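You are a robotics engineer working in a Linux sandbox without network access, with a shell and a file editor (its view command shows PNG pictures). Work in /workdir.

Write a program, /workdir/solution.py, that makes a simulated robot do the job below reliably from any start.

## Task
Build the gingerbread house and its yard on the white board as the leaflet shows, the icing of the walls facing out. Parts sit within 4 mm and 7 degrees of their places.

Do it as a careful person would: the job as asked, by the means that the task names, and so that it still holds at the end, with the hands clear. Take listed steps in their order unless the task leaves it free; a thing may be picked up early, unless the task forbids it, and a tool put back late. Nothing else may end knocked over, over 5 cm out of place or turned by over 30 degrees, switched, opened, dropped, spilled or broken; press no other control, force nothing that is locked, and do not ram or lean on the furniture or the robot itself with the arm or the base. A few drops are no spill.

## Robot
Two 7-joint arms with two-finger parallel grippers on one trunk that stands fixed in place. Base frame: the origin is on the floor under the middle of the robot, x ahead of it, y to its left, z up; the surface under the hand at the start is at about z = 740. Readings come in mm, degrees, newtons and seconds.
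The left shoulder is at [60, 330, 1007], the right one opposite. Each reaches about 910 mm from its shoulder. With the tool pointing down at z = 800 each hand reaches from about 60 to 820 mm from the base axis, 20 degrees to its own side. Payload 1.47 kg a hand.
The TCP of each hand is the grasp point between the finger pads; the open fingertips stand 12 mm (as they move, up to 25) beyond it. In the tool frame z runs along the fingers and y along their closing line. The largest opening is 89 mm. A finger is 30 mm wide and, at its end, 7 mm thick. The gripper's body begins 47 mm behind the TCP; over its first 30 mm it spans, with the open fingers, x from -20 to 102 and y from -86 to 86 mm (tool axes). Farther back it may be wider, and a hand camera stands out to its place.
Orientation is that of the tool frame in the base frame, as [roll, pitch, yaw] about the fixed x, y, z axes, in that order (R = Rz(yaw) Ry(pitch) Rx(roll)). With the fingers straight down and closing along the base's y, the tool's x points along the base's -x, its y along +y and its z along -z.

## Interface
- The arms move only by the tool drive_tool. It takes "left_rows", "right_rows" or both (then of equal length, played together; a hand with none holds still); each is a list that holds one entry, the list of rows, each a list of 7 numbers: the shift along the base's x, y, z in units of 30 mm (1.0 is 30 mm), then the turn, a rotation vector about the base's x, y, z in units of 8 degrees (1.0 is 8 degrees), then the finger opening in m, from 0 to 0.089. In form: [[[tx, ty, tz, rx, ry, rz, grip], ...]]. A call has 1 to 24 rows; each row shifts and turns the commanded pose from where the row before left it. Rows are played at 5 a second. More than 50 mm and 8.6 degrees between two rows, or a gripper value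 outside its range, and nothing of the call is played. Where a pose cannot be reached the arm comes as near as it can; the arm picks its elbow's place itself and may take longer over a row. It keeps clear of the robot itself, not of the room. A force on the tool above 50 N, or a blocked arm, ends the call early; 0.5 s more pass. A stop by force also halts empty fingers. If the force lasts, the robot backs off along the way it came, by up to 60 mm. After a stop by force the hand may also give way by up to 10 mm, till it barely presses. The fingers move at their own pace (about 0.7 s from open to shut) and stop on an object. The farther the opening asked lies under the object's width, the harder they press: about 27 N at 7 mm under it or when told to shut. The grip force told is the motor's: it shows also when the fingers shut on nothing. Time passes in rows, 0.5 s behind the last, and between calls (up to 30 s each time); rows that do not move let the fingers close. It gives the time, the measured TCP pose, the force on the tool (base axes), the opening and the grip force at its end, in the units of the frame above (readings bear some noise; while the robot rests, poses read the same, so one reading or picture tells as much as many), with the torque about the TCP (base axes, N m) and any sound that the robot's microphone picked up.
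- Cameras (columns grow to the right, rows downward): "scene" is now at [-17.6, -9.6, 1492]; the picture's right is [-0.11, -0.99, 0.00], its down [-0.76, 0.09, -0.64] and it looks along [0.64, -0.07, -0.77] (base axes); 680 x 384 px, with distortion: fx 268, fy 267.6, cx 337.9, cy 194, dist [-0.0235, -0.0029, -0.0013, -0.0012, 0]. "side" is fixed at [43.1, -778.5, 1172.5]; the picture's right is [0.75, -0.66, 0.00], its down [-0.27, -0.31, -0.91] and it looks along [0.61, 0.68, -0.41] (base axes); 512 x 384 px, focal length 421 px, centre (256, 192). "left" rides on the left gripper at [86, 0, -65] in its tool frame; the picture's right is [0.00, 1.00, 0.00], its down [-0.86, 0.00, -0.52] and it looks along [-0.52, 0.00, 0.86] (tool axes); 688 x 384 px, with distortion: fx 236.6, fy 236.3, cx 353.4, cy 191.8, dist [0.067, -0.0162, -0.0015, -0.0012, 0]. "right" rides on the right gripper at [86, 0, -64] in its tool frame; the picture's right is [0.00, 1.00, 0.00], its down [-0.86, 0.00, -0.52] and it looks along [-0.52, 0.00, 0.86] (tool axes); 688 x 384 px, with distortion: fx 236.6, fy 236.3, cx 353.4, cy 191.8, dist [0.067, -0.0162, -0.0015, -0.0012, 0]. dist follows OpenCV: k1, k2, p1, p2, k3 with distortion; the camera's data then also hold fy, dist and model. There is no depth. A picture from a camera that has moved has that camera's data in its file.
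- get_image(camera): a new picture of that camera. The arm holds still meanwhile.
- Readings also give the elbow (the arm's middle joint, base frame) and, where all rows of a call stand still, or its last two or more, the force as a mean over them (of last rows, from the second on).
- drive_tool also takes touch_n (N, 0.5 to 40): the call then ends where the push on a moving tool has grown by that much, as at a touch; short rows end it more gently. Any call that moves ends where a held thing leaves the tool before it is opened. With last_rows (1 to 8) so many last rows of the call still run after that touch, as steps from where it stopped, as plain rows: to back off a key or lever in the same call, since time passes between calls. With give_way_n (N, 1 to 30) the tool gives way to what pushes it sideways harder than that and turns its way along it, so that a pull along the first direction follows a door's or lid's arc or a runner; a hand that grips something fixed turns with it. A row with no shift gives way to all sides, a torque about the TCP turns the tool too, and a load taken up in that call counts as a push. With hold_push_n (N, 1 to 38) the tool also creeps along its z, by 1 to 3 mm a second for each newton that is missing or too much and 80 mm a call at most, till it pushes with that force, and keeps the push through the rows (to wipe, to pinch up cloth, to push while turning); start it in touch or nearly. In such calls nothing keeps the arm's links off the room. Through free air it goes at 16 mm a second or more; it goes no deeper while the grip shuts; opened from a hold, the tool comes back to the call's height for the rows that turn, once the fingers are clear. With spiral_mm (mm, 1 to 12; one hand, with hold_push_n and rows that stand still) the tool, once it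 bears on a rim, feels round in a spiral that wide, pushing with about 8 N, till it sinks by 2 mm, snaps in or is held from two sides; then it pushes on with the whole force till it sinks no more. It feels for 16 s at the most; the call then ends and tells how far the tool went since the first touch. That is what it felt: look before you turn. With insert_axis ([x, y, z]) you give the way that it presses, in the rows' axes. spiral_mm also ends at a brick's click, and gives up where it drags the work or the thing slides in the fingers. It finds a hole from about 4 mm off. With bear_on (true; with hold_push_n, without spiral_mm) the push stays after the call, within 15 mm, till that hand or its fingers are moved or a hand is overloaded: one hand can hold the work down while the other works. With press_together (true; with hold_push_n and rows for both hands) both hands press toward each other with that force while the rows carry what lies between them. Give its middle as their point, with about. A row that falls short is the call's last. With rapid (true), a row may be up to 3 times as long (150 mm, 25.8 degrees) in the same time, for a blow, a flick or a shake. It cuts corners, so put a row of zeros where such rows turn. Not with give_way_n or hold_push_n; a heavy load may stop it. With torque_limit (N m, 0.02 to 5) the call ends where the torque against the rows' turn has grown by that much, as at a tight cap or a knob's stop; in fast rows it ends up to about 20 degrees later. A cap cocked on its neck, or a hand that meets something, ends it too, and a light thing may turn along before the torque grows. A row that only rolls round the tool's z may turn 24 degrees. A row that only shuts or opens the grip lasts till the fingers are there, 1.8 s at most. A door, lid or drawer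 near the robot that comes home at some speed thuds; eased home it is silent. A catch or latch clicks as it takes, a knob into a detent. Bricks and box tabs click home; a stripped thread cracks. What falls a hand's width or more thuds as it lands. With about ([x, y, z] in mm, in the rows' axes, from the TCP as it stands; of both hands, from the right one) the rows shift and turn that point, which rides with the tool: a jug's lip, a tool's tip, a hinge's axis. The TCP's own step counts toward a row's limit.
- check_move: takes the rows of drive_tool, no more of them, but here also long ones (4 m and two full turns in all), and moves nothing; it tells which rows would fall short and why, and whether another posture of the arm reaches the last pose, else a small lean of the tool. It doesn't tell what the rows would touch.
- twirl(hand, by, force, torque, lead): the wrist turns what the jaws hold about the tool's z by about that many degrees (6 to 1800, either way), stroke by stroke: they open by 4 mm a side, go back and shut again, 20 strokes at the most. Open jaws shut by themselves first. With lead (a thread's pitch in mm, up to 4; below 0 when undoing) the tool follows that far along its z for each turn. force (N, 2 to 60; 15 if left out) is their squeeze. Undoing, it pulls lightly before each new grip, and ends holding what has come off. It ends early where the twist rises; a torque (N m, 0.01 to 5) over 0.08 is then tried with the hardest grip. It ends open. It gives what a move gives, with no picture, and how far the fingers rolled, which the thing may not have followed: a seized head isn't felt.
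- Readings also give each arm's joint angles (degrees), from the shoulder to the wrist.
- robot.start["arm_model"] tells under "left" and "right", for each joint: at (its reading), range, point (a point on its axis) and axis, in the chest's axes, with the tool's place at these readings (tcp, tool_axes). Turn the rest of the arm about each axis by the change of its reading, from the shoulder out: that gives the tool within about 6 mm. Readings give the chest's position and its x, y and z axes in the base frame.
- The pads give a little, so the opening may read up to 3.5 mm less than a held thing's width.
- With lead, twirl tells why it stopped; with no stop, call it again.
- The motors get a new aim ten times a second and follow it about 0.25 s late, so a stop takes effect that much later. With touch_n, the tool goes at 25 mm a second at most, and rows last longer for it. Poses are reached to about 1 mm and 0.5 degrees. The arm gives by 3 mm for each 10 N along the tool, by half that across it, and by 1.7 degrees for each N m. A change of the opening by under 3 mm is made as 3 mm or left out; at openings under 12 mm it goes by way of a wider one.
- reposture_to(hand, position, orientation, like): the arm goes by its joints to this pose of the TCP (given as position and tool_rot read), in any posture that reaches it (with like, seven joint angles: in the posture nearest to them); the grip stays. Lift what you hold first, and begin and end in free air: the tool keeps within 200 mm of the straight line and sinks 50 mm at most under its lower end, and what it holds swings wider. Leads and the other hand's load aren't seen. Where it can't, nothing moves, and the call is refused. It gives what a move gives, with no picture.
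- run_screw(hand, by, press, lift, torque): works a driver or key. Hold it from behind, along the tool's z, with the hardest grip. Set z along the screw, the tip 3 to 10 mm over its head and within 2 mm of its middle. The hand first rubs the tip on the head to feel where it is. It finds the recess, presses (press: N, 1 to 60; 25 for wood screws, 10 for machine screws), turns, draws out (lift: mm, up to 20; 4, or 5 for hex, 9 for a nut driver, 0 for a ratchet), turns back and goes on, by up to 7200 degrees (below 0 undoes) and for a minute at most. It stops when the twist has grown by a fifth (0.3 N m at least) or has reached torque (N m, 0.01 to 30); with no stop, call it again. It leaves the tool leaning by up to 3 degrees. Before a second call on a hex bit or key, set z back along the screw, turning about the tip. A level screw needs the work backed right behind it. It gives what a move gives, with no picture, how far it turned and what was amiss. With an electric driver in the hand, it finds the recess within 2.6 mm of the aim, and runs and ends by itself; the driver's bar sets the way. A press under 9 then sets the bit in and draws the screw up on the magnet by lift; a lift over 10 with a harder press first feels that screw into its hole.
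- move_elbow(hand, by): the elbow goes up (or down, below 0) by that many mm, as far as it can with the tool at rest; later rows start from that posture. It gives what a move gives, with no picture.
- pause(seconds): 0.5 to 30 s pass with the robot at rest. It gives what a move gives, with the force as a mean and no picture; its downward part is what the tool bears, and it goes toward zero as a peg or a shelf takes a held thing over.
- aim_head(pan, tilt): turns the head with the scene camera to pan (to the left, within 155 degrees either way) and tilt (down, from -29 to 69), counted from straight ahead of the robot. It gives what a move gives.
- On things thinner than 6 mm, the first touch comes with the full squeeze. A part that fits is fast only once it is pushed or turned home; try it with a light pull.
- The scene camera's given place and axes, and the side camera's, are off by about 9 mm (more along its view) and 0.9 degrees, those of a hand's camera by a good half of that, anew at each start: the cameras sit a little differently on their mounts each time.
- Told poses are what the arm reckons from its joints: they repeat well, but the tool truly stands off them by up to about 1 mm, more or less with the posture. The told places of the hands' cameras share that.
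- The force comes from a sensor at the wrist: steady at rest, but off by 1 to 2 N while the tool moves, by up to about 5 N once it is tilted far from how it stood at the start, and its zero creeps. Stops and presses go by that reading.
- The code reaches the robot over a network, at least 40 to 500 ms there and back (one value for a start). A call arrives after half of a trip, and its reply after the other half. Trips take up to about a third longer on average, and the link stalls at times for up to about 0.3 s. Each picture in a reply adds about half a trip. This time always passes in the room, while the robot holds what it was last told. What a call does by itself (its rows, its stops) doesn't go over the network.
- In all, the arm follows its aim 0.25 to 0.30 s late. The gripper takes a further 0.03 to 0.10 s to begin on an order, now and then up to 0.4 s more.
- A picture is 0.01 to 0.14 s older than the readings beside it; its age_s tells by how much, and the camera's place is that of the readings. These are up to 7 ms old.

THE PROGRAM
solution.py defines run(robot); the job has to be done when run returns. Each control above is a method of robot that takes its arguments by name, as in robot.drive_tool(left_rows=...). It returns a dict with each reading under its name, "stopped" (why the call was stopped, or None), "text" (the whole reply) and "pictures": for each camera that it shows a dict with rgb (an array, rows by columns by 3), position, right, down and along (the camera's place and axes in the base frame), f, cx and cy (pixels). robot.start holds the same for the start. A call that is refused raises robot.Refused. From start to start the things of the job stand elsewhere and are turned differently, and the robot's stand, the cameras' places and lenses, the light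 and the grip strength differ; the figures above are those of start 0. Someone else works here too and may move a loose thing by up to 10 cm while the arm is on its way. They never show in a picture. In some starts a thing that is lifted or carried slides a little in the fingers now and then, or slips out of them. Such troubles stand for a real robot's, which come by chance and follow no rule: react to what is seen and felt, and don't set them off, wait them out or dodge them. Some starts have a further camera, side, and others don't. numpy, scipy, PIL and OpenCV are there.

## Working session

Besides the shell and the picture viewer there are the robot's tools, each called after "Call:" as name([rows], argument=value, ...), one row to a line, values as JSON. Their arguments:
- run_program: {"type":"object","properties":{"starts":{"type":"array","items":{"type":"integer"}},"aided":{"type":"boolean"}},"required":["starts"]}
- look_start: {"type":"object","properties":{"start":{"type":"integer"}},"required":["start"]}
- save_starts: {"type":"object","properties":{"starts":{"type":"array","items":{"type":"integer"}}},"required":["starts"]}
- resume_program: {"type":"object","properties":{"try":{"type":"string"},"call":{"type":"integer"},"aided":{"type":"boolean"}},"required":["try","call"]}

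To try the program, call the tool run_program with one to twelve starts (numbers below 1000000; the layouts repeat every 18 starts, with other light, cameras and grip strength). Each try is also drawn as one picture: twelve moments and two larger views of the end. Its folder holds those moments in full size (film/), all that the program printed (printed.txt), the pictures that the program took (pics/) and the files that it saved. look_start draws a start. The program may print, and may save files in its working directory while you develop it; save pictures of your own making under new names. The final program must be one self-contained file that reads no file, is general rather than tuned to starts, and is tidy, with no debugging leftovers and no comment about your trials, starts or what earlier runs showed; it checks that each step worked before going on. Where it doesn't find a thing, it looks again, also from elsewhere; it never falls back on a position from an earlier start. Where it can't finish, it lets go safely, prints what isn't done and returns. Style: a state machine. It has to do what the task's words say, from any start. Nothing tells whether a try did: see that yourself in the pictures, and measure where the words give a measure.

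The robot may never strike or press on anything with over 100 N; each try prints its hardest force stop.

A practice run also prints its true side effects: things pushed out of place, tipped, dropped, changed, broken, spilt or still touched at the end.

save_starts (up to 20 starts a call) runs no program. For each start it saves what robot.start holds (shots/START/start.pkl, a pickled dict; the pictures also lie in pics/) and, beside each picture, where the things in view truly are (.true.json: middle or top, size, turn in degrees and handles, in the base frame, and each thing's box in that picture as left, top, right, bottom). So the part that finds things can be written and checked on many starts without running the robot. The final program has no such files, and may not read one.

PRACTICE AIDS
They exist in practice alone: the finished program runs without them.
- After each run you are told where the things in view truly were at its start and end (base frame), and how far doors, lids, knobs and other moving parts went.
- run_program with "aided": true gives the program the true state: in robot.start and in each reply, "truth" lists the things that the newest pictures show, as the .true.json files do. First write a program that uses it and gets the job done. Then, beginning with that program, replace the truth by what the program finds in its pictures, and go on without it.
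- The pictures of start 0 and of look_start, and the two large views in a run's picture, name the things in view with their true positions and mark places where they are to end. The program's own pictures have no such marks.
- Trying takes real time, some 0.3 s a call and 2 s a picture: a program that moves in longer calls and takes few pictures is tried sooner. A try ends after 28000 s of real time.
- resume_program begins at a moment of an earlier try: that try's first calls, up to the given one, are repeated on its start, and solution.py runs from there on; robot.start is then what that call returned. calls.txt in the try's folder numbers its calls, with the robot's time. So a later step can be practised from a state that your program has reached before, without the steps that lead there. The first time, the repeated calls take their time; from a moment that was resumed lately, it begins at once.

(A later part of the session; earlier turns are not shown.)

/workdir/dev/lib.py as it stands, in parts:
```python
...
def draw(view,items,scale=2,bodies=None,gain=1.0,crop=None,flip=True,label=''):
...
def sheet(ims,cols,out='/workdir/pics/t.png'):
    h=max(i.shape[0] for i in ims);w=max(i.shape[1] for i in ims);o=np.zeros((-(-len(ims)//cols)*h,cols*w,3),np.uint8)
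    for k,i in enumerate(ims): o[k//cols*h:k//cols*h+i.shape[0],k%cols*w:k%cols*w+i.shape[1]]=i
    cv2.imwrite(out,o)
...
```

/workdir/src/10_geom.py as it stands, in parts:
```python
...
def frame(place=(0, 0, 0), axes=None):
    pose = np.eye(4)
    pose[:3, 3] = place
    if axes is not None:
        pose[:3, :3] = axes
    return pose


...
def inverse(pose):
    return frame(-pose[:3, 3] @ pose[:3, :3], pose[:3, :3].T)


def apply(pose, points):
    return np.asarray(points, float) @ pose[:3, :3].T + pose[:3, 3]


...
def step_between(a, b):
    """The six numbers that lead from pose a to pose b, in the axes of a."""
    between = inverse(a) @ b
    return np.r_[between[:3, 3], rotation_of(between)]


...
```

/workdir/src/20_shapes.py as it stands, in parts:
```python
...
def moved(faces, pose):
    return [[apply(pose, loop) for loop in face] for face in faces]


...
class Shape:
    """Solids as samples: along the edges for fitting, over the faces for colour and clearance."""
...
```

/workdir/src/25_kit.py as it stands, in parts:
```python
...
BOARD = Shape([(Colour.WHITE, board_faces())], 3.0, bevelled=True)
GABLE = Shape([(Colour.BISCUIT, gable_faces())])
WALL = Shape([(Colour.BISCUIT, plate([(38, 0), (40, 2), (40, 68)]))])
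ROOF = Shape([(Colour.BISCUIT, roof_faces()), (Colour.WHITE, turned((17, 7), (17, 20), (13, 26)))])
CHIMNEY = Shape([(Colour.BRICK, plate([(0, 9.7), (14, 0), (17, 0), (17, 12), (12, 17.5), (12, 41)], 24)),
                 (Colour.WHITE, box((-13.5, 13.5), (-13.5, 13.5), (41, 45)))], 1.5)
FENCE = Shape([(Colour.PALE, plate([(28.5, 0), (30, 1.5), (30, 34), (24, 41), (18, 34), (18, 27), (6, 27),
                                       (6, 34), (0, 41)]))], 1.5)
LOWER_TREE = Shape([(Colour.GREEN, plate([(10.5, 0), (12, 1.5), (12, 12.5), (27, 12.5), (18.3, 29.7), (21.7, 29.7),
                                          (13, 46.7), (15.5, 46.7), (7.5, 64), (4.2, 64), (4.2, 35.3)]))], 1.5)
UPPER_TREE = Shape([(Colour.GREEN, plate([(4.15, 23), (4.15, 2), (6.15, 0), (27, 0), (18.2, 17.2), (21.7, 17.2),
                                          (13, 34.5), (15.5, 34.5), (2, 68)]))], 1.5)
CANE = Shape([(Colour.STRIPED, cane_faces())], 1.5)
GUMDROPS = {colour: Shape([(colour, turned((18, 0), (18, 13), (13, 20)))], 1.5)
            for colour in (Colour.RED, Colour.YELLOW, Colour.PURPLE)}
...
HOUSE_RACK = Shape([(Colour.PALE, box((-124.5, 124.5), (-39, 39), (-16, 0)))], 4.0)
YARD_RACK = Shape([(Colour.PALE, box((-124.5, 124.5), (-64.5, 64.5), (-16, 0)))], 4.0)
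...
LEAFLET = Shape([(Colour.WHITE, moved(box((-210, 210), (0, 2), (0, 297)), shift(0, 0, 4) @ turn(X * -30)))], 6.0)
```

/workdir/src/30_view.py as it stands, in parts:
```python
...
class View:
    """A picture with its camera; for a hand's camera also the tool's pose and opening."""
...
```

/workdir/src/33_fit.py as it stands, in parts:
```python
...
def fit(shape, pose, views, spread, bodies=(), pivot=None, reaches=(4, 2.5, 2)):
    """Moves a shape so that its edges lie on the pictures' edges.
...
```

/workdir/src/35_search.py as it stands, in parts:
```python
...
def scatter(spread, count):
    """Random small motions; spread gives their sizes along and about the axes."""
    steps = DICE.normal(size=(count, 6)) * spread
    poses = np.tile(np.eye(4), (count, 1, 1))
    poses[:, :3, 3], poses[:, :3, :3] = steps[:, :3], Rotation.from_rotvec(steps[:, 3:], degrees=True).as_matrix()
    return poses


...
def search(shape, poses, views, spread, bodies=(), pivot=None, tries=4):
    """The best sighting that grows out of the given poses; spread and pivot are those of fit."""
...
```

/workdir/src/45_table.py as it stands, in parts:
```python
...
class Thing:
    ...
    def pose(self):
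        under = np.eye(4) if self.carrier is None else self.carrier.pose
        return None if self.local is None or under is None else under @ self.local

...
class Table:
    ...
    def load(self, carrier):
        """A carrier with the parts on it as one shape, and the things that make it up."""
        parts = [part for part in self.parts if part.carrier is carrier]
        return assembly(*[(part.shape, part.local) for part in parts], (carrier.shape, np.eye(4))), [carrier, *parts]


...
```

Call:
run_program(starts=[2], aided=true)

```text
start 2: the program ran to its end; ended at 541 s after 313 calls; force stops 0; side effects: house roof is still touched; picture: runs/011_start2/film.png
truly, at the start (base frame, mm): snow board middle [590.0, 12.0, 749.0], turned -86.0 degrees; window gable middle [706.0, 417.0, 802.0], turned -105.0 degrees; door gable middle [673.0, 297.0, 802.0], turned -105.0 degrees; gingerbread wall middle [659.0, 430.0, 783.0], turned -105.0 degrees; gingerbread roof middle [552.0, 452.0, 758.0], turned -103.0 degrees; tree lower half middle [615.0, -245.0, 781.0], turned -90.0 degrees; tree upper half middle [660.0, -245.0, 783.0], turned -90.0 degrees; biscuit fence middle [570.0, -245.0, 769.0], turned -90.0 degrees; candy cane middle [646.0, -177.0, 782.0], turned 0.0 degrees; gingerbread wall middle [627.0, 310.0, 783.0], turned -105.0 degrees; gingerbread roof middle [505.0, 344.0, 758.0], turned -105.0 degrees; tree lower half middle [615.0, -325.0, 781.0], turned -90.0 degrees; tree upper half middle [660.0, -325.0, 783.0], turned -90.0 degrees; biscuit fence middle [570.0, -325.0, 769.0], turned -90.0 degrees; candy cane middle [646.0, -393.0, 782.0], turned 0.0 degrees; biscuit chimney middle [740.0, -340.0, 762.0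], turned 153.0 degrees
truly, at the end (base frame, mm): snow board middle [591.0, 12.0, 749.0], turned -86.0 degrees; window gable middle [676.0, 17.0, 801.0], turned 94.0 degrees; door gable middle [587.0, 11.0, 801.0], turned -86.0 degrees; gingerbread wall middle [628.0, 61.0, 781.0], turned -176.0 degrees; gingerbread roof middle [630.0, 66.0, 866.0], turned 93.0 degrees; tree lower half middle [615.0, -245.0, 781.0], turned -90.0 degrees; tree upper half middle [660.0, -245.0, 783.0], turned -90.0 degrees; biscuit fence middle [570.0, -245.0, 769.0], turned -90.0 degrees; candy cane middle [646.0, -177.0, 782.0], turned 0.0 degrees; gingerbread wall middle [634.0, -32.0, 781.0], turned 4.0 degrees; gingerbread roof middle [505.0, 344.0, 758.0], turned -105.0 degrees; tree lower half middle [615.0, -325.0, 781.0], turned -90.0 degrees; tree upper half middle [660.0, -325.0, 783.0], turned -90.0 degrees; biscuit fence middle [570.0, -325.0, 769.0], turned -90.0 degrees; candy cane middle [646.0, -393.0, 782.0], turned 0.0 degrees; biscuit chimney middle [740.0, -340.0, 762.0], turned 153.0 degrees
Not in place: left roof, right roof, chimney, left fence, right fence, left lower tree half, right lower tree half, left upper tree half, right upper tree half, left candy cane, right candy cane, red gumdrop, yellow gumdrop, purple gumdrop
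```

```bash
cd /workdir; wc -l src/* | tail -15; head -150 runs/011_start2/log.txt | cut -c1-190
```

```text
   92 src/10_geom.py
  135 src/20_shapes.py
  102 src/25_kit.py
   52 src/27_hand.py
  143 src/30_view.py
   67 src/33_fit.py
  101 src/35_search.py
  145 src/40_arm.py
  118 src/45_table.py
   76 src/50_grasps.py
  103 src/55_plan.py
   94 src/60_eyes.py
  227 src/70_job.py
 1455 total
0s #0 ORIENT 
    search board v[0] s0.91 c0.99 n180 [597.5  19.3 762.8] err[-6.8  8.2  4.7] tilt 0/0
    search rack v[1] s0.79 c0.56 n173 [665.1 367.5 773.2] 
    search rack v[1] s0.78 c0.27 n237 [ 622.8 -277.3  762.5] 
    search leaflet v[1] s0.80 c0.88 n70 [828.7  25.4 741.9] 
7s #4 CALIBRATE 
    calibrate 6 [-6.2  0.8 -0.8 -0.1 -0.1  0.2] [2.5 2.  2.7 1.7 1.8 1.1] err[0.  1.7 1. ] tilt 0/0
    calibrate 6 [ 2.1 -1.9 -1.1 -0.  -0.  -0.1] [2.  1.  1.5 0.8 0.5 1.6] err[ 1.7  0.4 -0.5] tilt 0/0
51s #30 SURVEY 
    search board v[14] s0.91 c0.99 n179 [598.5  19.4 761.4] err[-6.8  9.1  3.3] tilt 0/0
    search leaflet v[14] s0.86 c0.88 n71 [816.   14.9 740.6] 
    search rack v[15, 16, 17] s0.73 c0.55 n1139 [666.6 364.6 760.7] 
    fit rack v[15, 16, 17] s0.72 c0.00 n1136 [-0.   0.1 -0.2 -0.6 -0.  -0. ] 
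    search rack v[18, 19, 20] s0.61 c0.31 n1720 [ 614.6 -285.9  760.4] 
    fit rack v[18, 19, 20] s0.61 c0.00 n1724 [-0.  -0.1 -0.6  0.2  0.1 -0. ] 
    search roof v[14, 15, 16, 17, 18, 19, 20] s0.86 c0.64 n762 [507.7 350.  744. ] err[-0.9  1.1 -1. ] tilt 0/0
    sight roof v[14, 15, 16, 17, 18, 19, 20] s0.73 c0.60 n747 [-0.1 -0.   0.2 -0.1 -0.   0. ] err[ 0.9 -1.1 -0.9] tilt 0/0
    search roof v[14, 15, 16, 17, 18, 19, 20] s0.86 c0.62 n847 [554.4 458.4 744.4] err[-1.2  0.9 -0.6] tilt 0/0
    sight roof v[14, 15, 16, 17, 18, 19, 20] s0.75 c0.58 n848 [-0.  -0.   0.   0.1  0.2  0. ] err[ 1.2 -0.9 -0.6] tilt 0/0
    search chimney v[14, 15, 16, 17, 18, 19, 20] s0.79 c0.79 n197 [ 742.7 -343.1  735.8] err[-3.7  1.2 -3.7] tilt 1/0
    search red v[14, 15, 16, 17, 18, 19, 20] s0.70 c0.30 n139 [ 755.2 -264.1  736.5] 
    search yellow v[14, 15, 16, 17, 18, 19, 20] s0.76 c0.70 n193 [ 463.5 -354.5  743.4] 
    search purple v[14, 15, 16, 17, 18, 19, 20] s0.78 c0.74 n141 [ 408.4 -342.8  737.2] 
83s #47 PLAN door gable
    left cost 1.5 w7.0 to door gable grasp [ 0.   0.  75.9] [ 0.  0. -1.] cam [1. 0. 0.] cpu 0.3
83s #47 APPROACH 
    fit rack v[21] s0.72 c0.00 n290 [ 0.6  0.5  0.9  0.1 -0.   0.2] 
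    sight gable v[21] s0.69 c0.99 n124 [-0.1 -0.4 -0.2 -0.2 -0.1  0. ] err[-1.1  0.4  1.2] tilt 0/0
108s #51 GRASP 
      grip 0.0 -> 5.6 26.8 N F [ 0.  -0.2 -0.1]
    sight gable v[22] s0.74 c0.91 n148 [-0.9  1.4  0.1 -0.3 -0.3  0.1] err[-1.4  1.4 -0.5] tilt 1/0
122s #61 CARRY 
    sight gable v[23] s0.72 c0.80 n152 [ 0.8  1.3 -0.3  1.  -1.1  0.1] err[-0.8  2.1 -1.3] tilt 2/0
    fit board v[23] s0.93 c0.00 n353 [-1.6  1.3  0.9  0.   0.   0.1] err[0.  1.6 0.9] tilt 0/0
125s #63 INSERT 
      push [ 1.   0.9  0.1  0.1 -0.4  0.4] F [-0.1 -0.2  0.6] op 5.6 touch
132s #67 RELEASE 
      grip 19.0 -> 18.9 0.1 N F [-0.1  0.1  0. ]
137s #69 CHECK 
    fit board v[24] s0.92 c0.00 n361 [ 0.1  0.   1.  -0.   0.1  0. ] err[0.1 1.6 1. ] tilt 0/0
    sight gable v[24] s0.69 c0.96 n169 [ 0.4 -0.   0.2  0.2 -0.3  0.7] err[-0.3  1.5 -0.4] tilt 0/0
137s #70 PLAN window gable
    left cost 1.6 w7.0 to window gable grasp [ 5.   0.  65.5] [-0.2  0.  -1. ] cam [-1.   0.   0.2] cpu 0.1
137s #70 APPROACH 
    fit rack v[25] s0.77 c0.00 n237 [-1.5  0.3  0.6  0.3  0.2  0. ] 
    sight gable v[25] s0.73 c0.95 n140 [ 0.5 -0.1  0.   0.  -0.3 -0.1] err[-1.6  0.4  1.5] tilt 0/0
142s #72 GRASP 
      grip 0.0 -> 5.6 26.4 N F [-0.5 -0.3  0.6]
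    sight gable v[26] s0.69 c0.88 n115 [-2.   0.  -1.2 -0.2  2.   1. ] err[-2.   0.  -1.2] tilt 2/0
157s #83 CARRY 
    sight gable v[27] s0.55 c0.97 n111 [ 1.2  0.3 -0.3  1.2 -0.1 -0.2] err[-1.8 -1.5  0.3] tilt 1/2
    fit board v[27] s0.83 c0.00 n236 [-0.1  0.3  1.2  0.1  0.   0.1] err[0.  2.  1.2] tilt 0/0
163s #85 INSERT 
      push [-1.8  0.9  5.9  0.   0.4 -0.2] F [-0.3  0.8 -0.6] op 5.6 touch
      push [-1.8  0.8  5.9  0.1  0.4  0. ] F [-0.4  0.  -0.5] op 5.3 touch
172s #91 CARRY 
    sight gable v[28] s0.62 c0.98 n110 [ 3.8  0.1 -0.2  0.3 -1.4  0.3] err[ 1.2 -0.9 -1.4] tilt 2/2
    fit board v[28] s0.85 c0.00 n218 [-0.   0.1  1.1  0.1  0.  -0.1] err[-0.1  1.   1. ] tilt 0/0
173s #93 INSERT 
      push [-0.1  1.2 -0.9  0.4  0.   0. ] F [ 0.4  0.3 -0.6] op 5.3 touch
179s #96 RELEASE 
      grip 19.0 -> 18.9 0.1 N F [ 0.3  0.1 -0.8]
184s #98 CHECK 
    fit board v[29] s0.86 c0.00 n337 [ 0.1 -0.1  1.   0.   0.  -0. ] err[-0.   0.9  1. ] tilt 0/0
    sight gable v[29] s0.61 c0.79 n144 [-0.8  0.1  0.5  0.2  0.5  0.2] err[ 0.6 -1.9  0.2] tilt 1/0
184s #99 PLAN left wall
    left cost 1.2 w7 to left wall grasp [ 0.   0.  50.7] [ 0.  0. -1.] cam [-1.  0.  0.] cpu 0.7
184s #99 APPROACH 
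    fit rack v[30] s0.79 c0.00 n199 [-0.5 -0.6  1.4  0.   0.1  0. ] 
    sight wall v[30] s0.86 c0.95 n91 [-0.2  0.4 -0.4  0.3  0.3  0.1] err[-2.3  1.2  1.1] tilt 0/0
190s #101 GRASP 
      grip 0.0 -> 6.5 27.2 N F [0.1 0.  0.1]
    sight wall v[31] s0.76 c0.81 n106 [-0.2 -1.   1.9 -0.5 -1.2 -0.6] err[-2.2 -1.   2.6] tilt 1/0
202s #111 CARRY 
    sight wall v[32] s0.83 c0.82 n109 [ 1.6  0.2 -2.7  0.6  0.3  0.7] err[-0.6 -1.3  1.1] tilt 1/1
    fit board v[32] s0.88 c0.00 n410 [-0.4 -0.5  0.9  0.  -0.1 -0. ] err[-0.4  0.4  0.9] tilt 0/0
206s #113 INSERT 
      push [ 0.  -0.7 11.3  0.  -0.3  0.1] F [ 0.   0.6 -0.4] op 6.5 touch
      push [-0.9 -0.5  0.6  0.  -0.3  0.1] F [ 0.3 -0.   0.7] op 6.5 touch
224s #120 RELEASE 
      grip 19.0 -> 18.9 0.0 N F [0.2 0.  0. ]
229s #122 CHECK 
    fit board v[33] s0.79 c0.00 n421 [-0.1  0.6  1.  -0.1 -0.1 -0. ] err[-0.5  1.   1. ] tilt 0/0
    sight wall v[33] s0.86 c1.00 n111 [-0.   1.  -0.   1.   0.1  0.1] err[-0.6 -0.5 -0.1] tilt 1/0
229s #123 PLAN right wall
    left cost 1.7 w7 to right wall grasp [ 0.   0.  50.7] [ 0.  0. -1.] cam [1. 0. 0.] cpu 0.1
229s #123 APPROACH 
    fit rack v[34] s0.80 c0.00 n191 [ 2.4  0.   2.8 -0.3 -0.  -0.1] 
    sight wall v[34] s0.88 c0.96 n90 [ 0.5 -0.1 -0.9 -0.3 -0.6  0. ] err[0.1 0.4 2. ] tilt 1/0
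233s #125 GRASP 
      grip 0.0 -> 5.9 26.9 N F [0.2 0.  0.1]
    sight wall v[35] s0.87 c0.83 n113 [-2.1  1.6 -1.7  0.1  0.9 -0.2] err[-0.7  1.7  0.1] tilt 0/1
243s #133 CARRY 
    sight wall v[36] s0.83 c0.82 n113 [2.  0.3 0.4 0.5 0.1 0.1] err[1.8 1.9 0.8] tilt 0/0
    fit board v[36] s0.84 c0.00 n390 [ 0.2 -0.2  1.  -0.   0.1  0.1] err[-0.3  0.8  1. ] tilt 0/0
248s #135 INSERT 
      push [ 1.2 -0.3 12.1  0.1 -0.2 -0.2] F [-0.1  0.1  0.5] op 5.9 touch
      push [ 1.3 -0.4 12.1  0.1 -0.2 -0.2] F [-0.2  0.1  0.6] op 5.9 touch
270s #143 CARRY 
    sight wall v[37] s0.79 c0.81 n113 [-0.7 -0.8 -0.8 -0.8  0.2  0.3] err[0.5 1.1 0.3] tilt 1/1
    fit board v[37] s0.89 c0.00 n384 [-0.2  0.   1.   0.   0.   0. ] err[-0.6  0.9  1. ] tilt 0/0
271s #145 INSERT 
      push [1.  0.8 3.5 0.  0.1 0. ] F [0.  0.  0.7] op 5.9 touch
      push [0.9 0.8 3.5 0.  0.1 0. ] F [-0.1 -0.1  0.6] op 5.9 touch
294s #153 CARRY 
    sight wall v[38] s0.78 c0.79 n112 [ 1.4  0.4 -0.9  0.1  0.4 -0.2] err[2.1 2.  2. ] tilt 0/0
    fit board v[38] s0.88 c0.00 n396 [ 0.3  0.   0.8 -0.  -0.   0.1] err[-0.3  0.9  0.8] tilt 0/0
295s #155 INSERT 
      push [ 0.9  0.6  2.9 -0.4 -0.  -0.2] F [-0.  -0.2  0.5] op 5.9 touch
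      push [ 0.8  0.7  2.9 -0.4 -0.  -0.2] F [-0.2  0.   0.5] op 5.9 touch
318s #163 CARRY 
    sight wall v[39] s0.82 c0.78 n112 [ 0.2  0.2 -1.2  0.6 -0.8 -0.2] err[2.2 1.7 1.3] tilt 1/1
    fit board v[39] s0.87 c0.00 n401 [ 0.2  0.1  0.9  0.   0.  -0.1] err[-0.1  1.   0.9] tilt 0/0
319s #165 INSERT 
      push [-0.  -0.7 12.3  0.4  0.3 -0.3] F [-0.1  0.   0.6] op 5.9 touch
      push [-0.5 -1.2 11.9  0.3  0.1 -0.3] F [-0.1  0.   0.5] op 5.9 touch
341s #173 CARRY 
    sight wall v[40] s0.75 c0.88 n112 [-1.1 -1.  -0.6 -0.9  0.2  0.4] err[ 0.7  1.2 -0. ] tilt 1/1
    fit board v[40] s0.86 c0.00 n385 [-0.1  0.   0.8 -0.  -0.   0.1] err[-0.3  1.   0.8] tilt 0/0
341s #175 INSERT 
      push [ 2.3 -1.1 12.  -0.2 -0.3  0.3] F [-0.2  0.1  0.7] op 5.9 touch
      push [ 2.4 -1.2 12.  -0.3 -0.3  0.3] F [-0.  -0.2  0.5] op 5.9 touch
363s #183 CARRY 
    sight wall v[41] s0.83 c0.89 n111 [ 0.1  0.6 -0.1  0.5 -0.1 -0.1] err[1.2 2.1 0.9] tilt 1/1
    fit board v[41] s0.86 c0.00 n393 [-0.1 -0.4  0.9 -0.   0.  -0. ] err[-0.3  0.6  0.9] tilt 0/0
364s #185 INSERT 
      push [-1.1 -1.  11.1 -0.1  0.2  0.1] F [-0.1  0.   0.2] op 5.9 touch
      push [-1.  -0.7 11.1 -0.1  0.1  0.1] F [-0.  -0.1  0.3] op 5.9 touch
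385s #193 CARRY 
    sight wall v[42] s0.80 c0.86 n112 [ 0.9  0.7  1.1  0.5 -0.1 -0.2] err[1.8 2.5 0.5] tilt 1/0
    fit board v[42] s0.85 c0.00 n399 [-0.   0.5  1.2  0.   0.   0. ] err[-0.4  1.1  1.2] tilt 0/0
386s #195 INSERT 
      push [ 1.   1.6  1.4  0.4 -0.3 -0.2] F [-0.2  0.1  0.6] op 5.9 touch
403s #201 RELEASE 
      grip 19.0 -> 18.9 0.1 N F [0.  0.  0.2]
407s #203 CHECK 
    fit board v[43] s0.82 c0.00 n370 [-0.1 -0.3  0.8 -0.  -0.1  0. ] err[-0.4  0.8  0.8] tilt 0/0
    sight wall v[43] s0.86 c1.00 n96 [-0.1  1.3 -0.2  0.6 -0.4  0.2] err[ 0.8  1.9 -0.4] tilt 1/0
407s #204 PLAN left roof
    left cost 5.5 w17 to left roof grasp [-3.1  0.  33. ] [ 0.  0. -1.] cam [-1.  0.  0.] cpu 0.4
407s #204 APPROACH 
    sight roof v[44] s0.84 c0.82 n280 [ 0.4 -0.6  0.1 -0.1  0.1  0. ] err[-0.9  0.3  0.1] tilt 0/0
412s #206 GRASP 
      grip 10.0 -> 15.5 16.1 N F [ 0.1 -0.1 -0.2]
    sight roof v[45] s0.53 c0.65 n354 [ 2.7  0.9 -2.9  0.  -1.5 -0.2] err[ 0.6  1.2 -2.5] tilt 1/0
423s #216 CARRY 
    sight roof v[46] s0.60 c0.68 n351 [ 3.2  1.4 -2.4  1.  -1.5  0.7] err[ 2.2  2.2 -5. ] tilt 34/37
    fit board v[46] s0.92 c0.00 n304 [ 0.7  0.   1.4 -0.   0.  -0.2] err[0.3 0.8 1.4] tilt 0/0
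430s #219 INSERT 
      push [-0.4 -0.2  6.7  0.   0.  -0. ] F [ 3.  -0.9 -2.6] op 15.5 touch
```

```bash
cd /workdir/dev; cat > rv.py <<'E'
from lib import *
NM={'board':BOARD,'gable':GABLE,'wall':WALL,'roof':ROOF,'chimney':CHIMNEY,'fence':FENCE,'lower':LOWER_TREE,'upper':UPPER_TREE,'cane':CANE,'leaflet':LEAFLET,'hrack':HOUSE_RACK,'yrack':YARD_RACK,**{c.name.lower():s for c,s in GUMDROPS.items()}}
def rec(d):
    d=glob.glob(f'/workdir/runs/{d}*')[0] if not d.startswith('/') else d
    return pickle.load(open(d+'/rec.pkl','rb'))
def vw(r): return View({**r['pic'],'rgb':cv2.imdecode(r['pic']['rgb'],1)},r['tool'],r['opening'],r['correction'],r['white'])
def show(r,scale=1.4,label='',crop=None,only=None):
    v=vw(r);items=[(NM[n],p) for n,p in r['fits'] if n in NM and (only is None or n in only)]
    return draw(v,items,scale,gain=1.15,flip=r['tool'] is not None,label=label+' '+r['state']+' '+r['part'],crop=crop)
if __name__=='__main__':
    R=rec(sys.argv[1]);ids=list(map(int,sys.argv[2:]))
    sheet([show(R[i],1.4 if len(ids)<7 else .93,str(i)) for i in ids],2 if len(ids)<7 else 3)
E
python rv.py 011 22 27 31 36 45 46
```

```text
(no output)
```

View /workdir/pics/t.png

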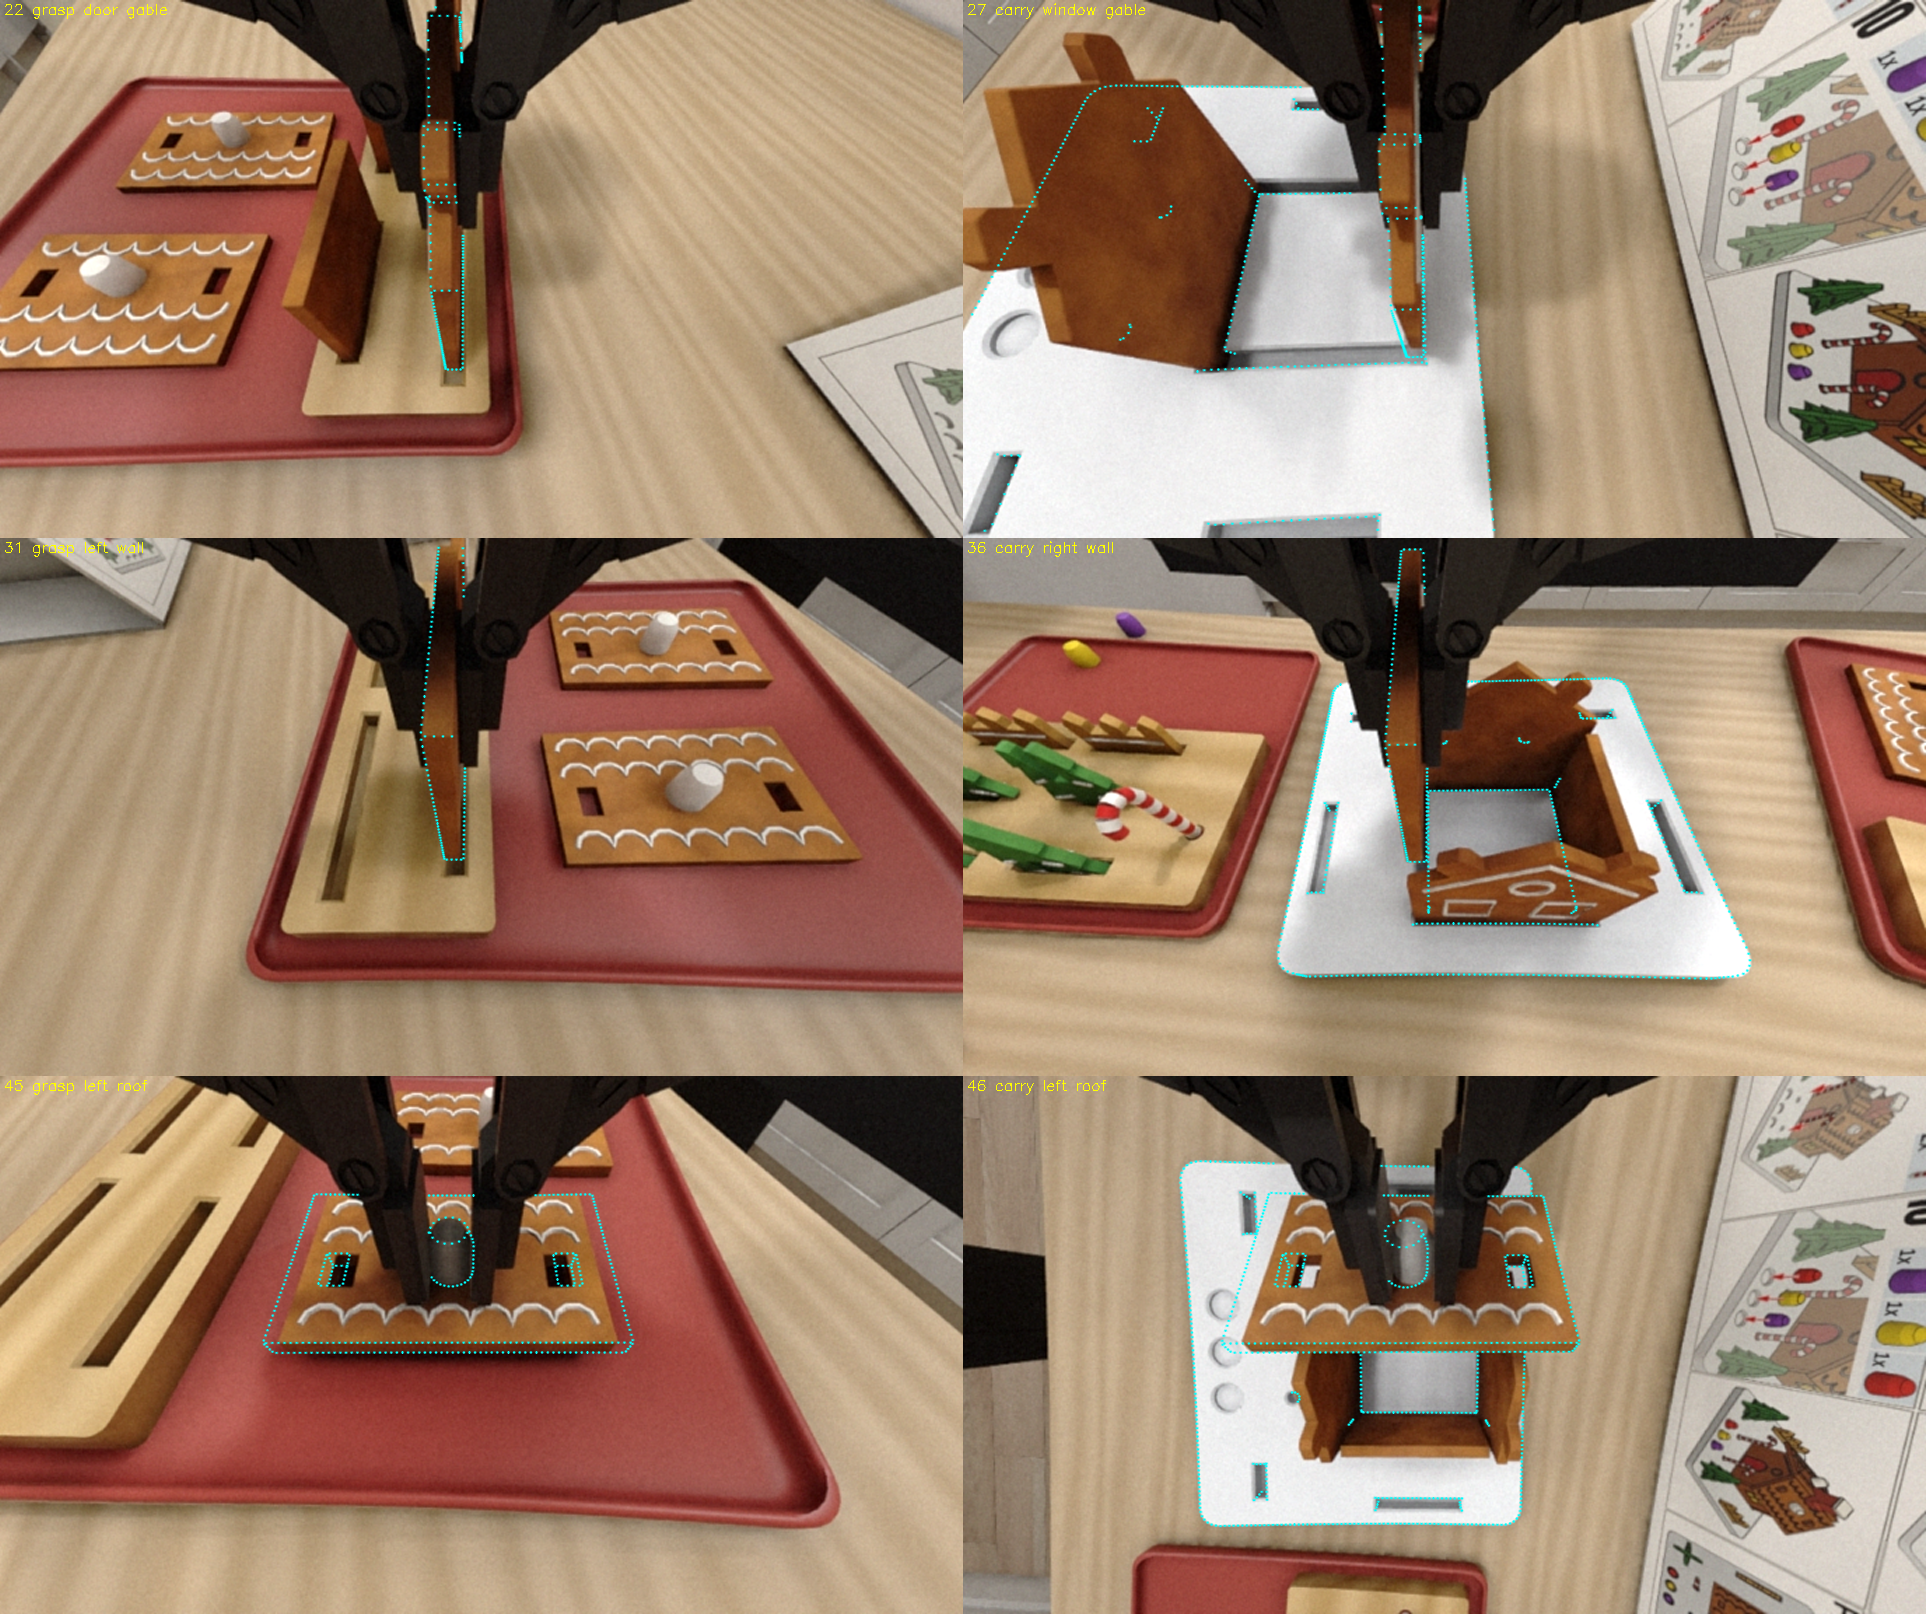

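```bash
cd /workdir/dev; cat > t19.py <<'E'
from rv import *
R=rec('011');ims=[]
for i in (44,45,46):
    r=R[i];v=vw(r);p=[p for n,p in r['fits'] if n=='roof'][0]
    print(i,[t for t in r['truth'] if 'roof' in t['name']],'tool',r['tool'][:3,3],'middle',apply(p,ROOF.middle),r['pic'].get('age_s'))
    s=search(ROOF,r['tool']@scatter((6,1,8,1,3,1),4000)@inverse(r['tool'])@p,[v],(4,1,4,1,3,1),pivot=r['tool']);print('  ',s.support,apply(s.pose,ROOF.middle),step_between(p,s.pose))
    ims.append(draw(v,[(ROOF,s.pose)],2.5,crop=(900,520),gain=1.2))
sheet(ims,2)
E
python t19.py; sed -n 150,175p ../runs/011_start2/log.txt | cut -c1-170
```

```text
44 [{'name': 'gingerbread roof', 'centre': [552.0, 452.0, 758.0], 'size': [77.0, 124.0, 26.0], 'yaw': -103.0, 'tilt': 0, 'foot_top_z': [745.0, 771.0]}, {'name': 'gingerbread roof', 'centre': [505.0, 344.0, 758.0], 'size': [77.0, 124.0, 26.0], 'yaw': -105.0, 'tilt': 0, 'foot_top_z': [745.0, 771.0]}] tool [555.9 460.9 817.6] middle [552.53 452.75 758.07] 0.046
   0.7951383190829704 [552.37 452.5  757.99] [ 0.28 -0.06 -0.09  0.2   0.03  0.08]
45 [{'name': 'gingerbread roof', 'centre': [552.0, 451.0, 768.0], 'size': [77.0, 124.0, 26.0], 'yaw': -103.0, 'tilt': 0, 'foot_top_z': [755.0, 781.0]}, {'name': 'gingerbread roof', 'centre': [505.0, 344.0, 758.0], 'size': [77.0, 124.0, 26.0], 'yaw': -105.0, 'tilt': 0, 'foot_top_z': [745.0, 771.0]}] tool [554.6 460.8 788.3] middle [552.99 450.1  765.55] 0.023
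   0.7377323272034455 [552.71 444.75 756.54] [ 4.91  0.86 -9.07 -0.47  0.66 -0.26]
46 [{'name': 'gingerbread roof', 'centre': [628.0, 68.0, 861.0], 'size': [77.0, 124.0, 26.0], 'yaw': 95.0, 'tilt': 37, 'foot_top_z': [827.0, 894.0]}, {'name': 'gingerbread roof', 'centre': [505.0, 344.0, 758.0], 'size': [77.0, 124.0, 26.0], 'yaw': -105.0, 'tilt': 0, 'foot_top_z': [745.0, 771.0]}] tool [627.6  70.9 883.9] middle [625.79  66.93 855.64] 0.03
   0.6953190093654245 [628.29  66.01 847.95] [ 2.86 -2.86 -6.76 -1.64  2.   -1.03]
      push [-0.4 -0.2  6.7  0.   0.  -0. ] F [ 3.  -0.9 -2.6] op 15.5 touch
      push [-0.2 -1.2  6.4  0.1  0.   0. ] F [ 2.7 -0.8 -1.8] op 15.5 touch
438s #225 CARRY 
    sight roof v[47] s0.59 c0.70 n352 [ 0.1  0.4 -0.   0.7 -2.1 -0.1] err[ 2.8  2.5 -4.7] tilt 33/36
    fit board v[47] s0.92 c0.00 n312 [-0.1  0.1  1.3  0.  -0.   0. ] err[0.2 0.9 1.3] tilt 0/0
439s #227 INSERT 
      push [-0.5 -0.7  6.5  0.4  0.1  0.2] F [ 2.9 -1.2 -2.6] op 15.5 touch
      push [-0.1 -0.5  5.9  0.4  0.1  0.2] F [ 3.3 -0.9 -2. ] op 15.5 touch
448s #233 CARRY 
    sight roof v[48] s0.59 c0.71 n348 [-0.2  0.1  0.1  0.5  0.3 -0. ] err[ 2.5  2.7 -4.4] tilt 36/38
    fit board v[48] s0.92 c0.00 n304 [ 0.  -0.1  1.3 -0.  -0.   0. ] err[0.3 0.8 1.3] tilt 0/0
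449s #235 INSERT 
      push [ 0.1  1.4  6.5 -0.2  0.  -0.1] F [ 3.1 -0.9 -2.4] op 15.5 touch
      push [ 0.2  1.   6.3 -0.2 -0.1 -0.1] F [ 2.8 -0.8 -1.8] op 15.5 touch
457s #241 CARRY 
    sight roof v[49] s0.60 c0.70 n348 [-0.2  0.4  0.   0.8  0.6 -0.1] err[ 2.   2.8 -4.7] tilt 36/38
    fit board v[49] s0.92 c0.00 n308 [ 0.3 -0.1  1.3 -0.   0.  -0.1] err[0.5 0.7 1.3] tilt 0/0
458s #243 INSERT 
      push [-0.6 -3.2  6.9 -0.2  0.1  0. ] F [ 2.9 -0.7 -0.7] op 15.5 touch
      push [-0.6 -2.7  6.8 -0.1  0.1  0. ] F [ 2.9 -0.6 -1.4] op 15.5 touch
467s #249 CARRY 
    sight roof v[50] s0.60 c0.71 n350 [ 0.3 -0.3  0.1  0.4  0.3 -0.2] err[ 2.8  2.8 -4.7] tilt 35/38
    fit board v[50] s0.92 c0.00 n317 [-0.3  0.1  1.3 -0.   0.   0. ] err[0.3 0.7 1.3] tilt 0/0
467s #251 INSERT 
      push [ 1.2  0.3  6.9  0.2  0.3 -0.3] F [ 3.1 -0.9 -2.3] op 15.5 touch
      push [ 1.1 -0.2  6.8  0.2  0.3 -0.3] F [ 2.9 -0.8 -2.3] op 15.5 touch
```

View /workdir/pics/t.png

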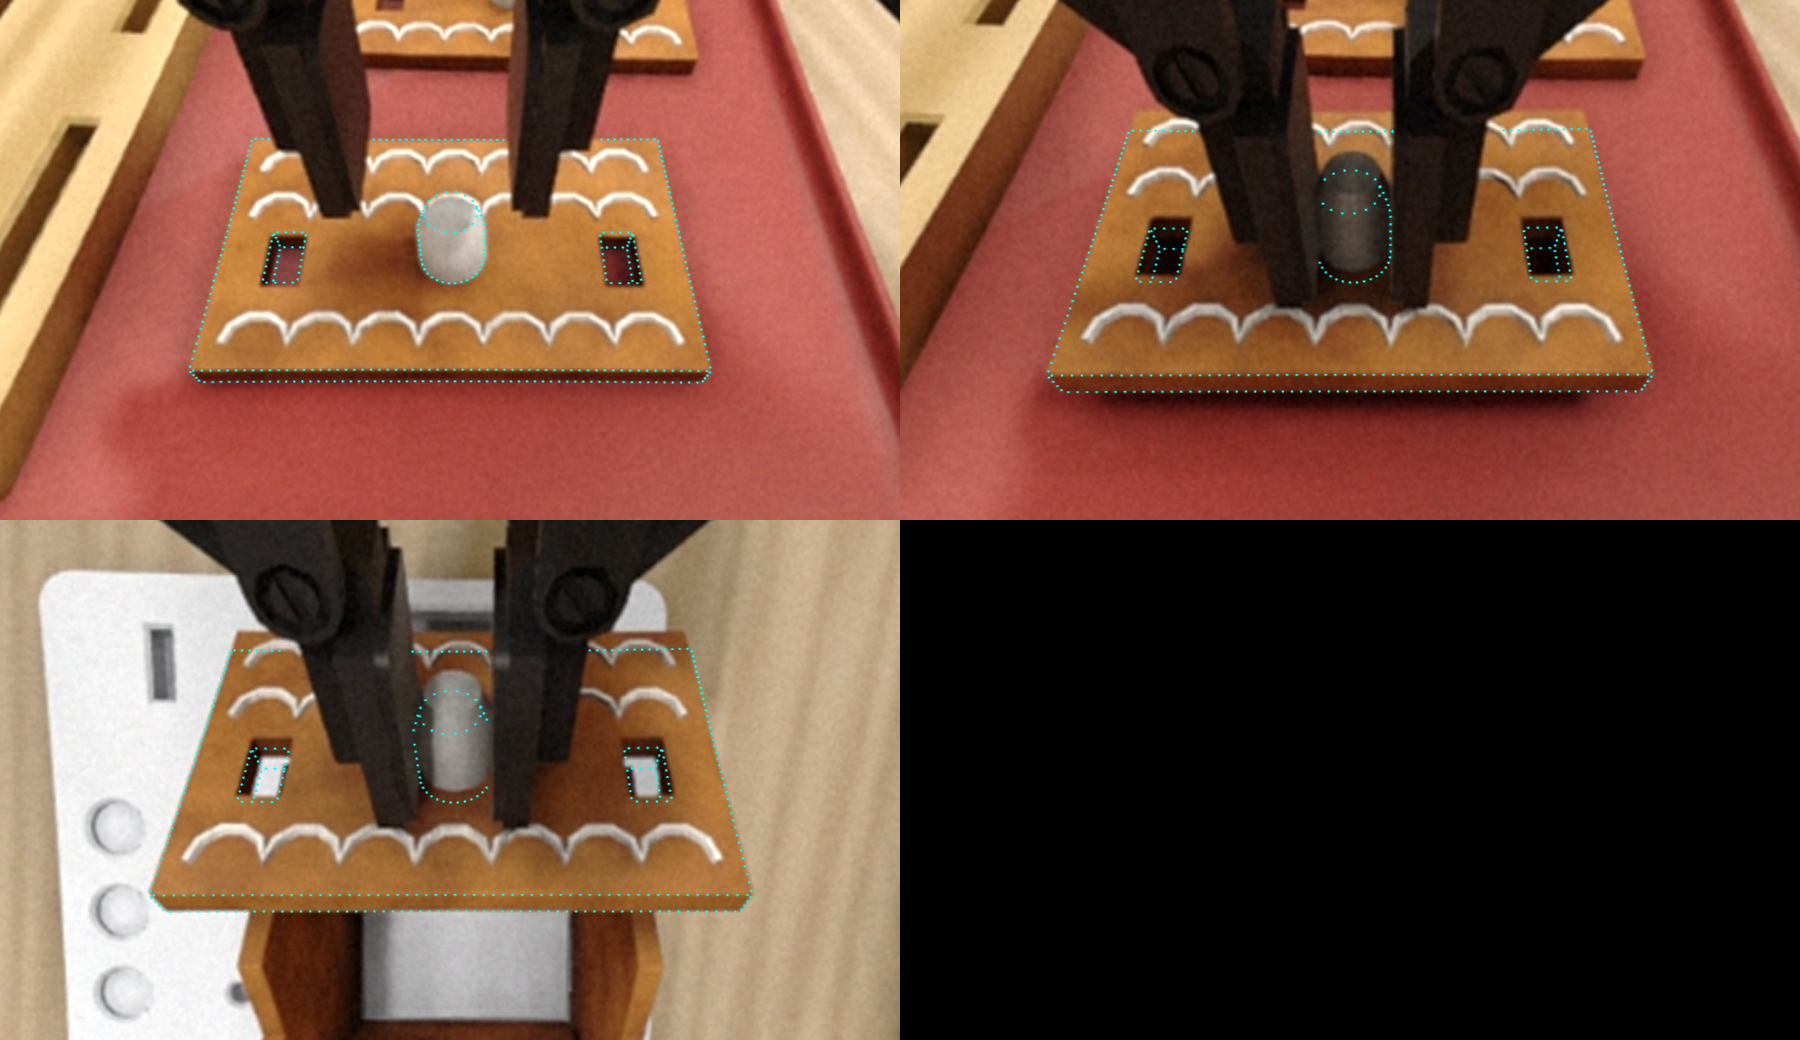

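```bash
cd /workdir/dev; cat > t20.py <<'E'
from rv import *
R=rec('011')
def squashed(shape,local,k):
    S=np.linalg.inv(local)@np.diag([1,k,1,1])@local
    return Shape([(c,moved(f,S)) for c,f in shape.solids],1.5)
for i,n,g in ((22,'gable',(0,0,75.9,1)),(23,'gable',(0,0,75.9,1)),(31,'wall',(0,0,50.7,-1)),(32,'wall',(0,0,50.7,-1)),(35,'wall',(0,0,50.7,1)),(36,'wall',(0,0,50.7,1)),(45,'roof',(-3.1,0,33,-1)),(46,'roof',(-3.1,0,33,-1))):
    r=R[i];v=vw(r);local=inverse(frame(g[:3],np.diag([g[3],-g[3],-1.])));p=r['tool']@local;out=[]
    for k in (.7,.75,.8,.85,.88,.9,.92,.95,1):
        sh=squashed(NM[n],local,k);f=fit(sh,p,[v],(1.5,1,1.5,.5,1.5,.5),[],r['tool'],(6,4,2.5,2));out.append((f.support,k,step_between(r['tool'],f.pose@inverse(local))))
    b=max(out,key=lambda o:o[0]);print(i,n,r['opening'],[round(o[0],2) for o in out],b[1],b[2])
E
python t20.py
```

```text
22 gable 5.6 [0.7, 0.69, 0.73, 0.75, 0.72, 0.73, 0.73, 0.72, 0.73] 0.85 [-1.94 -1.29  0.36  0.49  1.29  0.25]
23 gable 5.6 [0.74, 0.74, 0.73, 0.68, 0.7, 0.7, 0.71, 0.71, 0.69] 0.7 [-1.38 -1.04  0.38  0.36  0.24  0.23]
31 wall 6.5 [0.82, 0.8, 0.84, 0.87, 0.88, 0.87, 0.86, 0.85, 0.78] 0.88 [-0.09  0.39  0.2   0.2  -0.66  0.25]
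32 wall 6.5 [0.78, 0.83, 0.86, 0.88, 0.88, 0.89, 0.88, 0.87, 0.85] 0.9 [ 0.19 -0.96 -0.3   0.15 -1.25  0.06]
35 wall 5.9 [0.86, 0.85, 0.84, 0.84, 0.85, 0.85, 0.86, 0.86, 0.87] 1 [-1.33 -1.52  1.61  0.12 -0.86  0.24]
36 wall 5.9 [0.82, 0.85, 0.88, 0.89, 0.89, 0.89, 0.88, 0.84, 0.83] 0.85 [ 0.74 -0.78  1.26  0.26 -1.09  0.13]
45 roof 15.5 [0.52, 0.59, 0.56, 0.57, 0.73, 0.78, 0.79, 0.68, 0.55] 0.92 [-2.09  1.03  3.51  0.08 -1.5   0.21]
46 roof 15.5 [0.48, 0.51, 0.55, 0.57, 0.66, 0.73, 0.73, 0.61, 0.47] 0.9 [-2.45 -1.29  1.61  0.09 -0.57  0.21]
```

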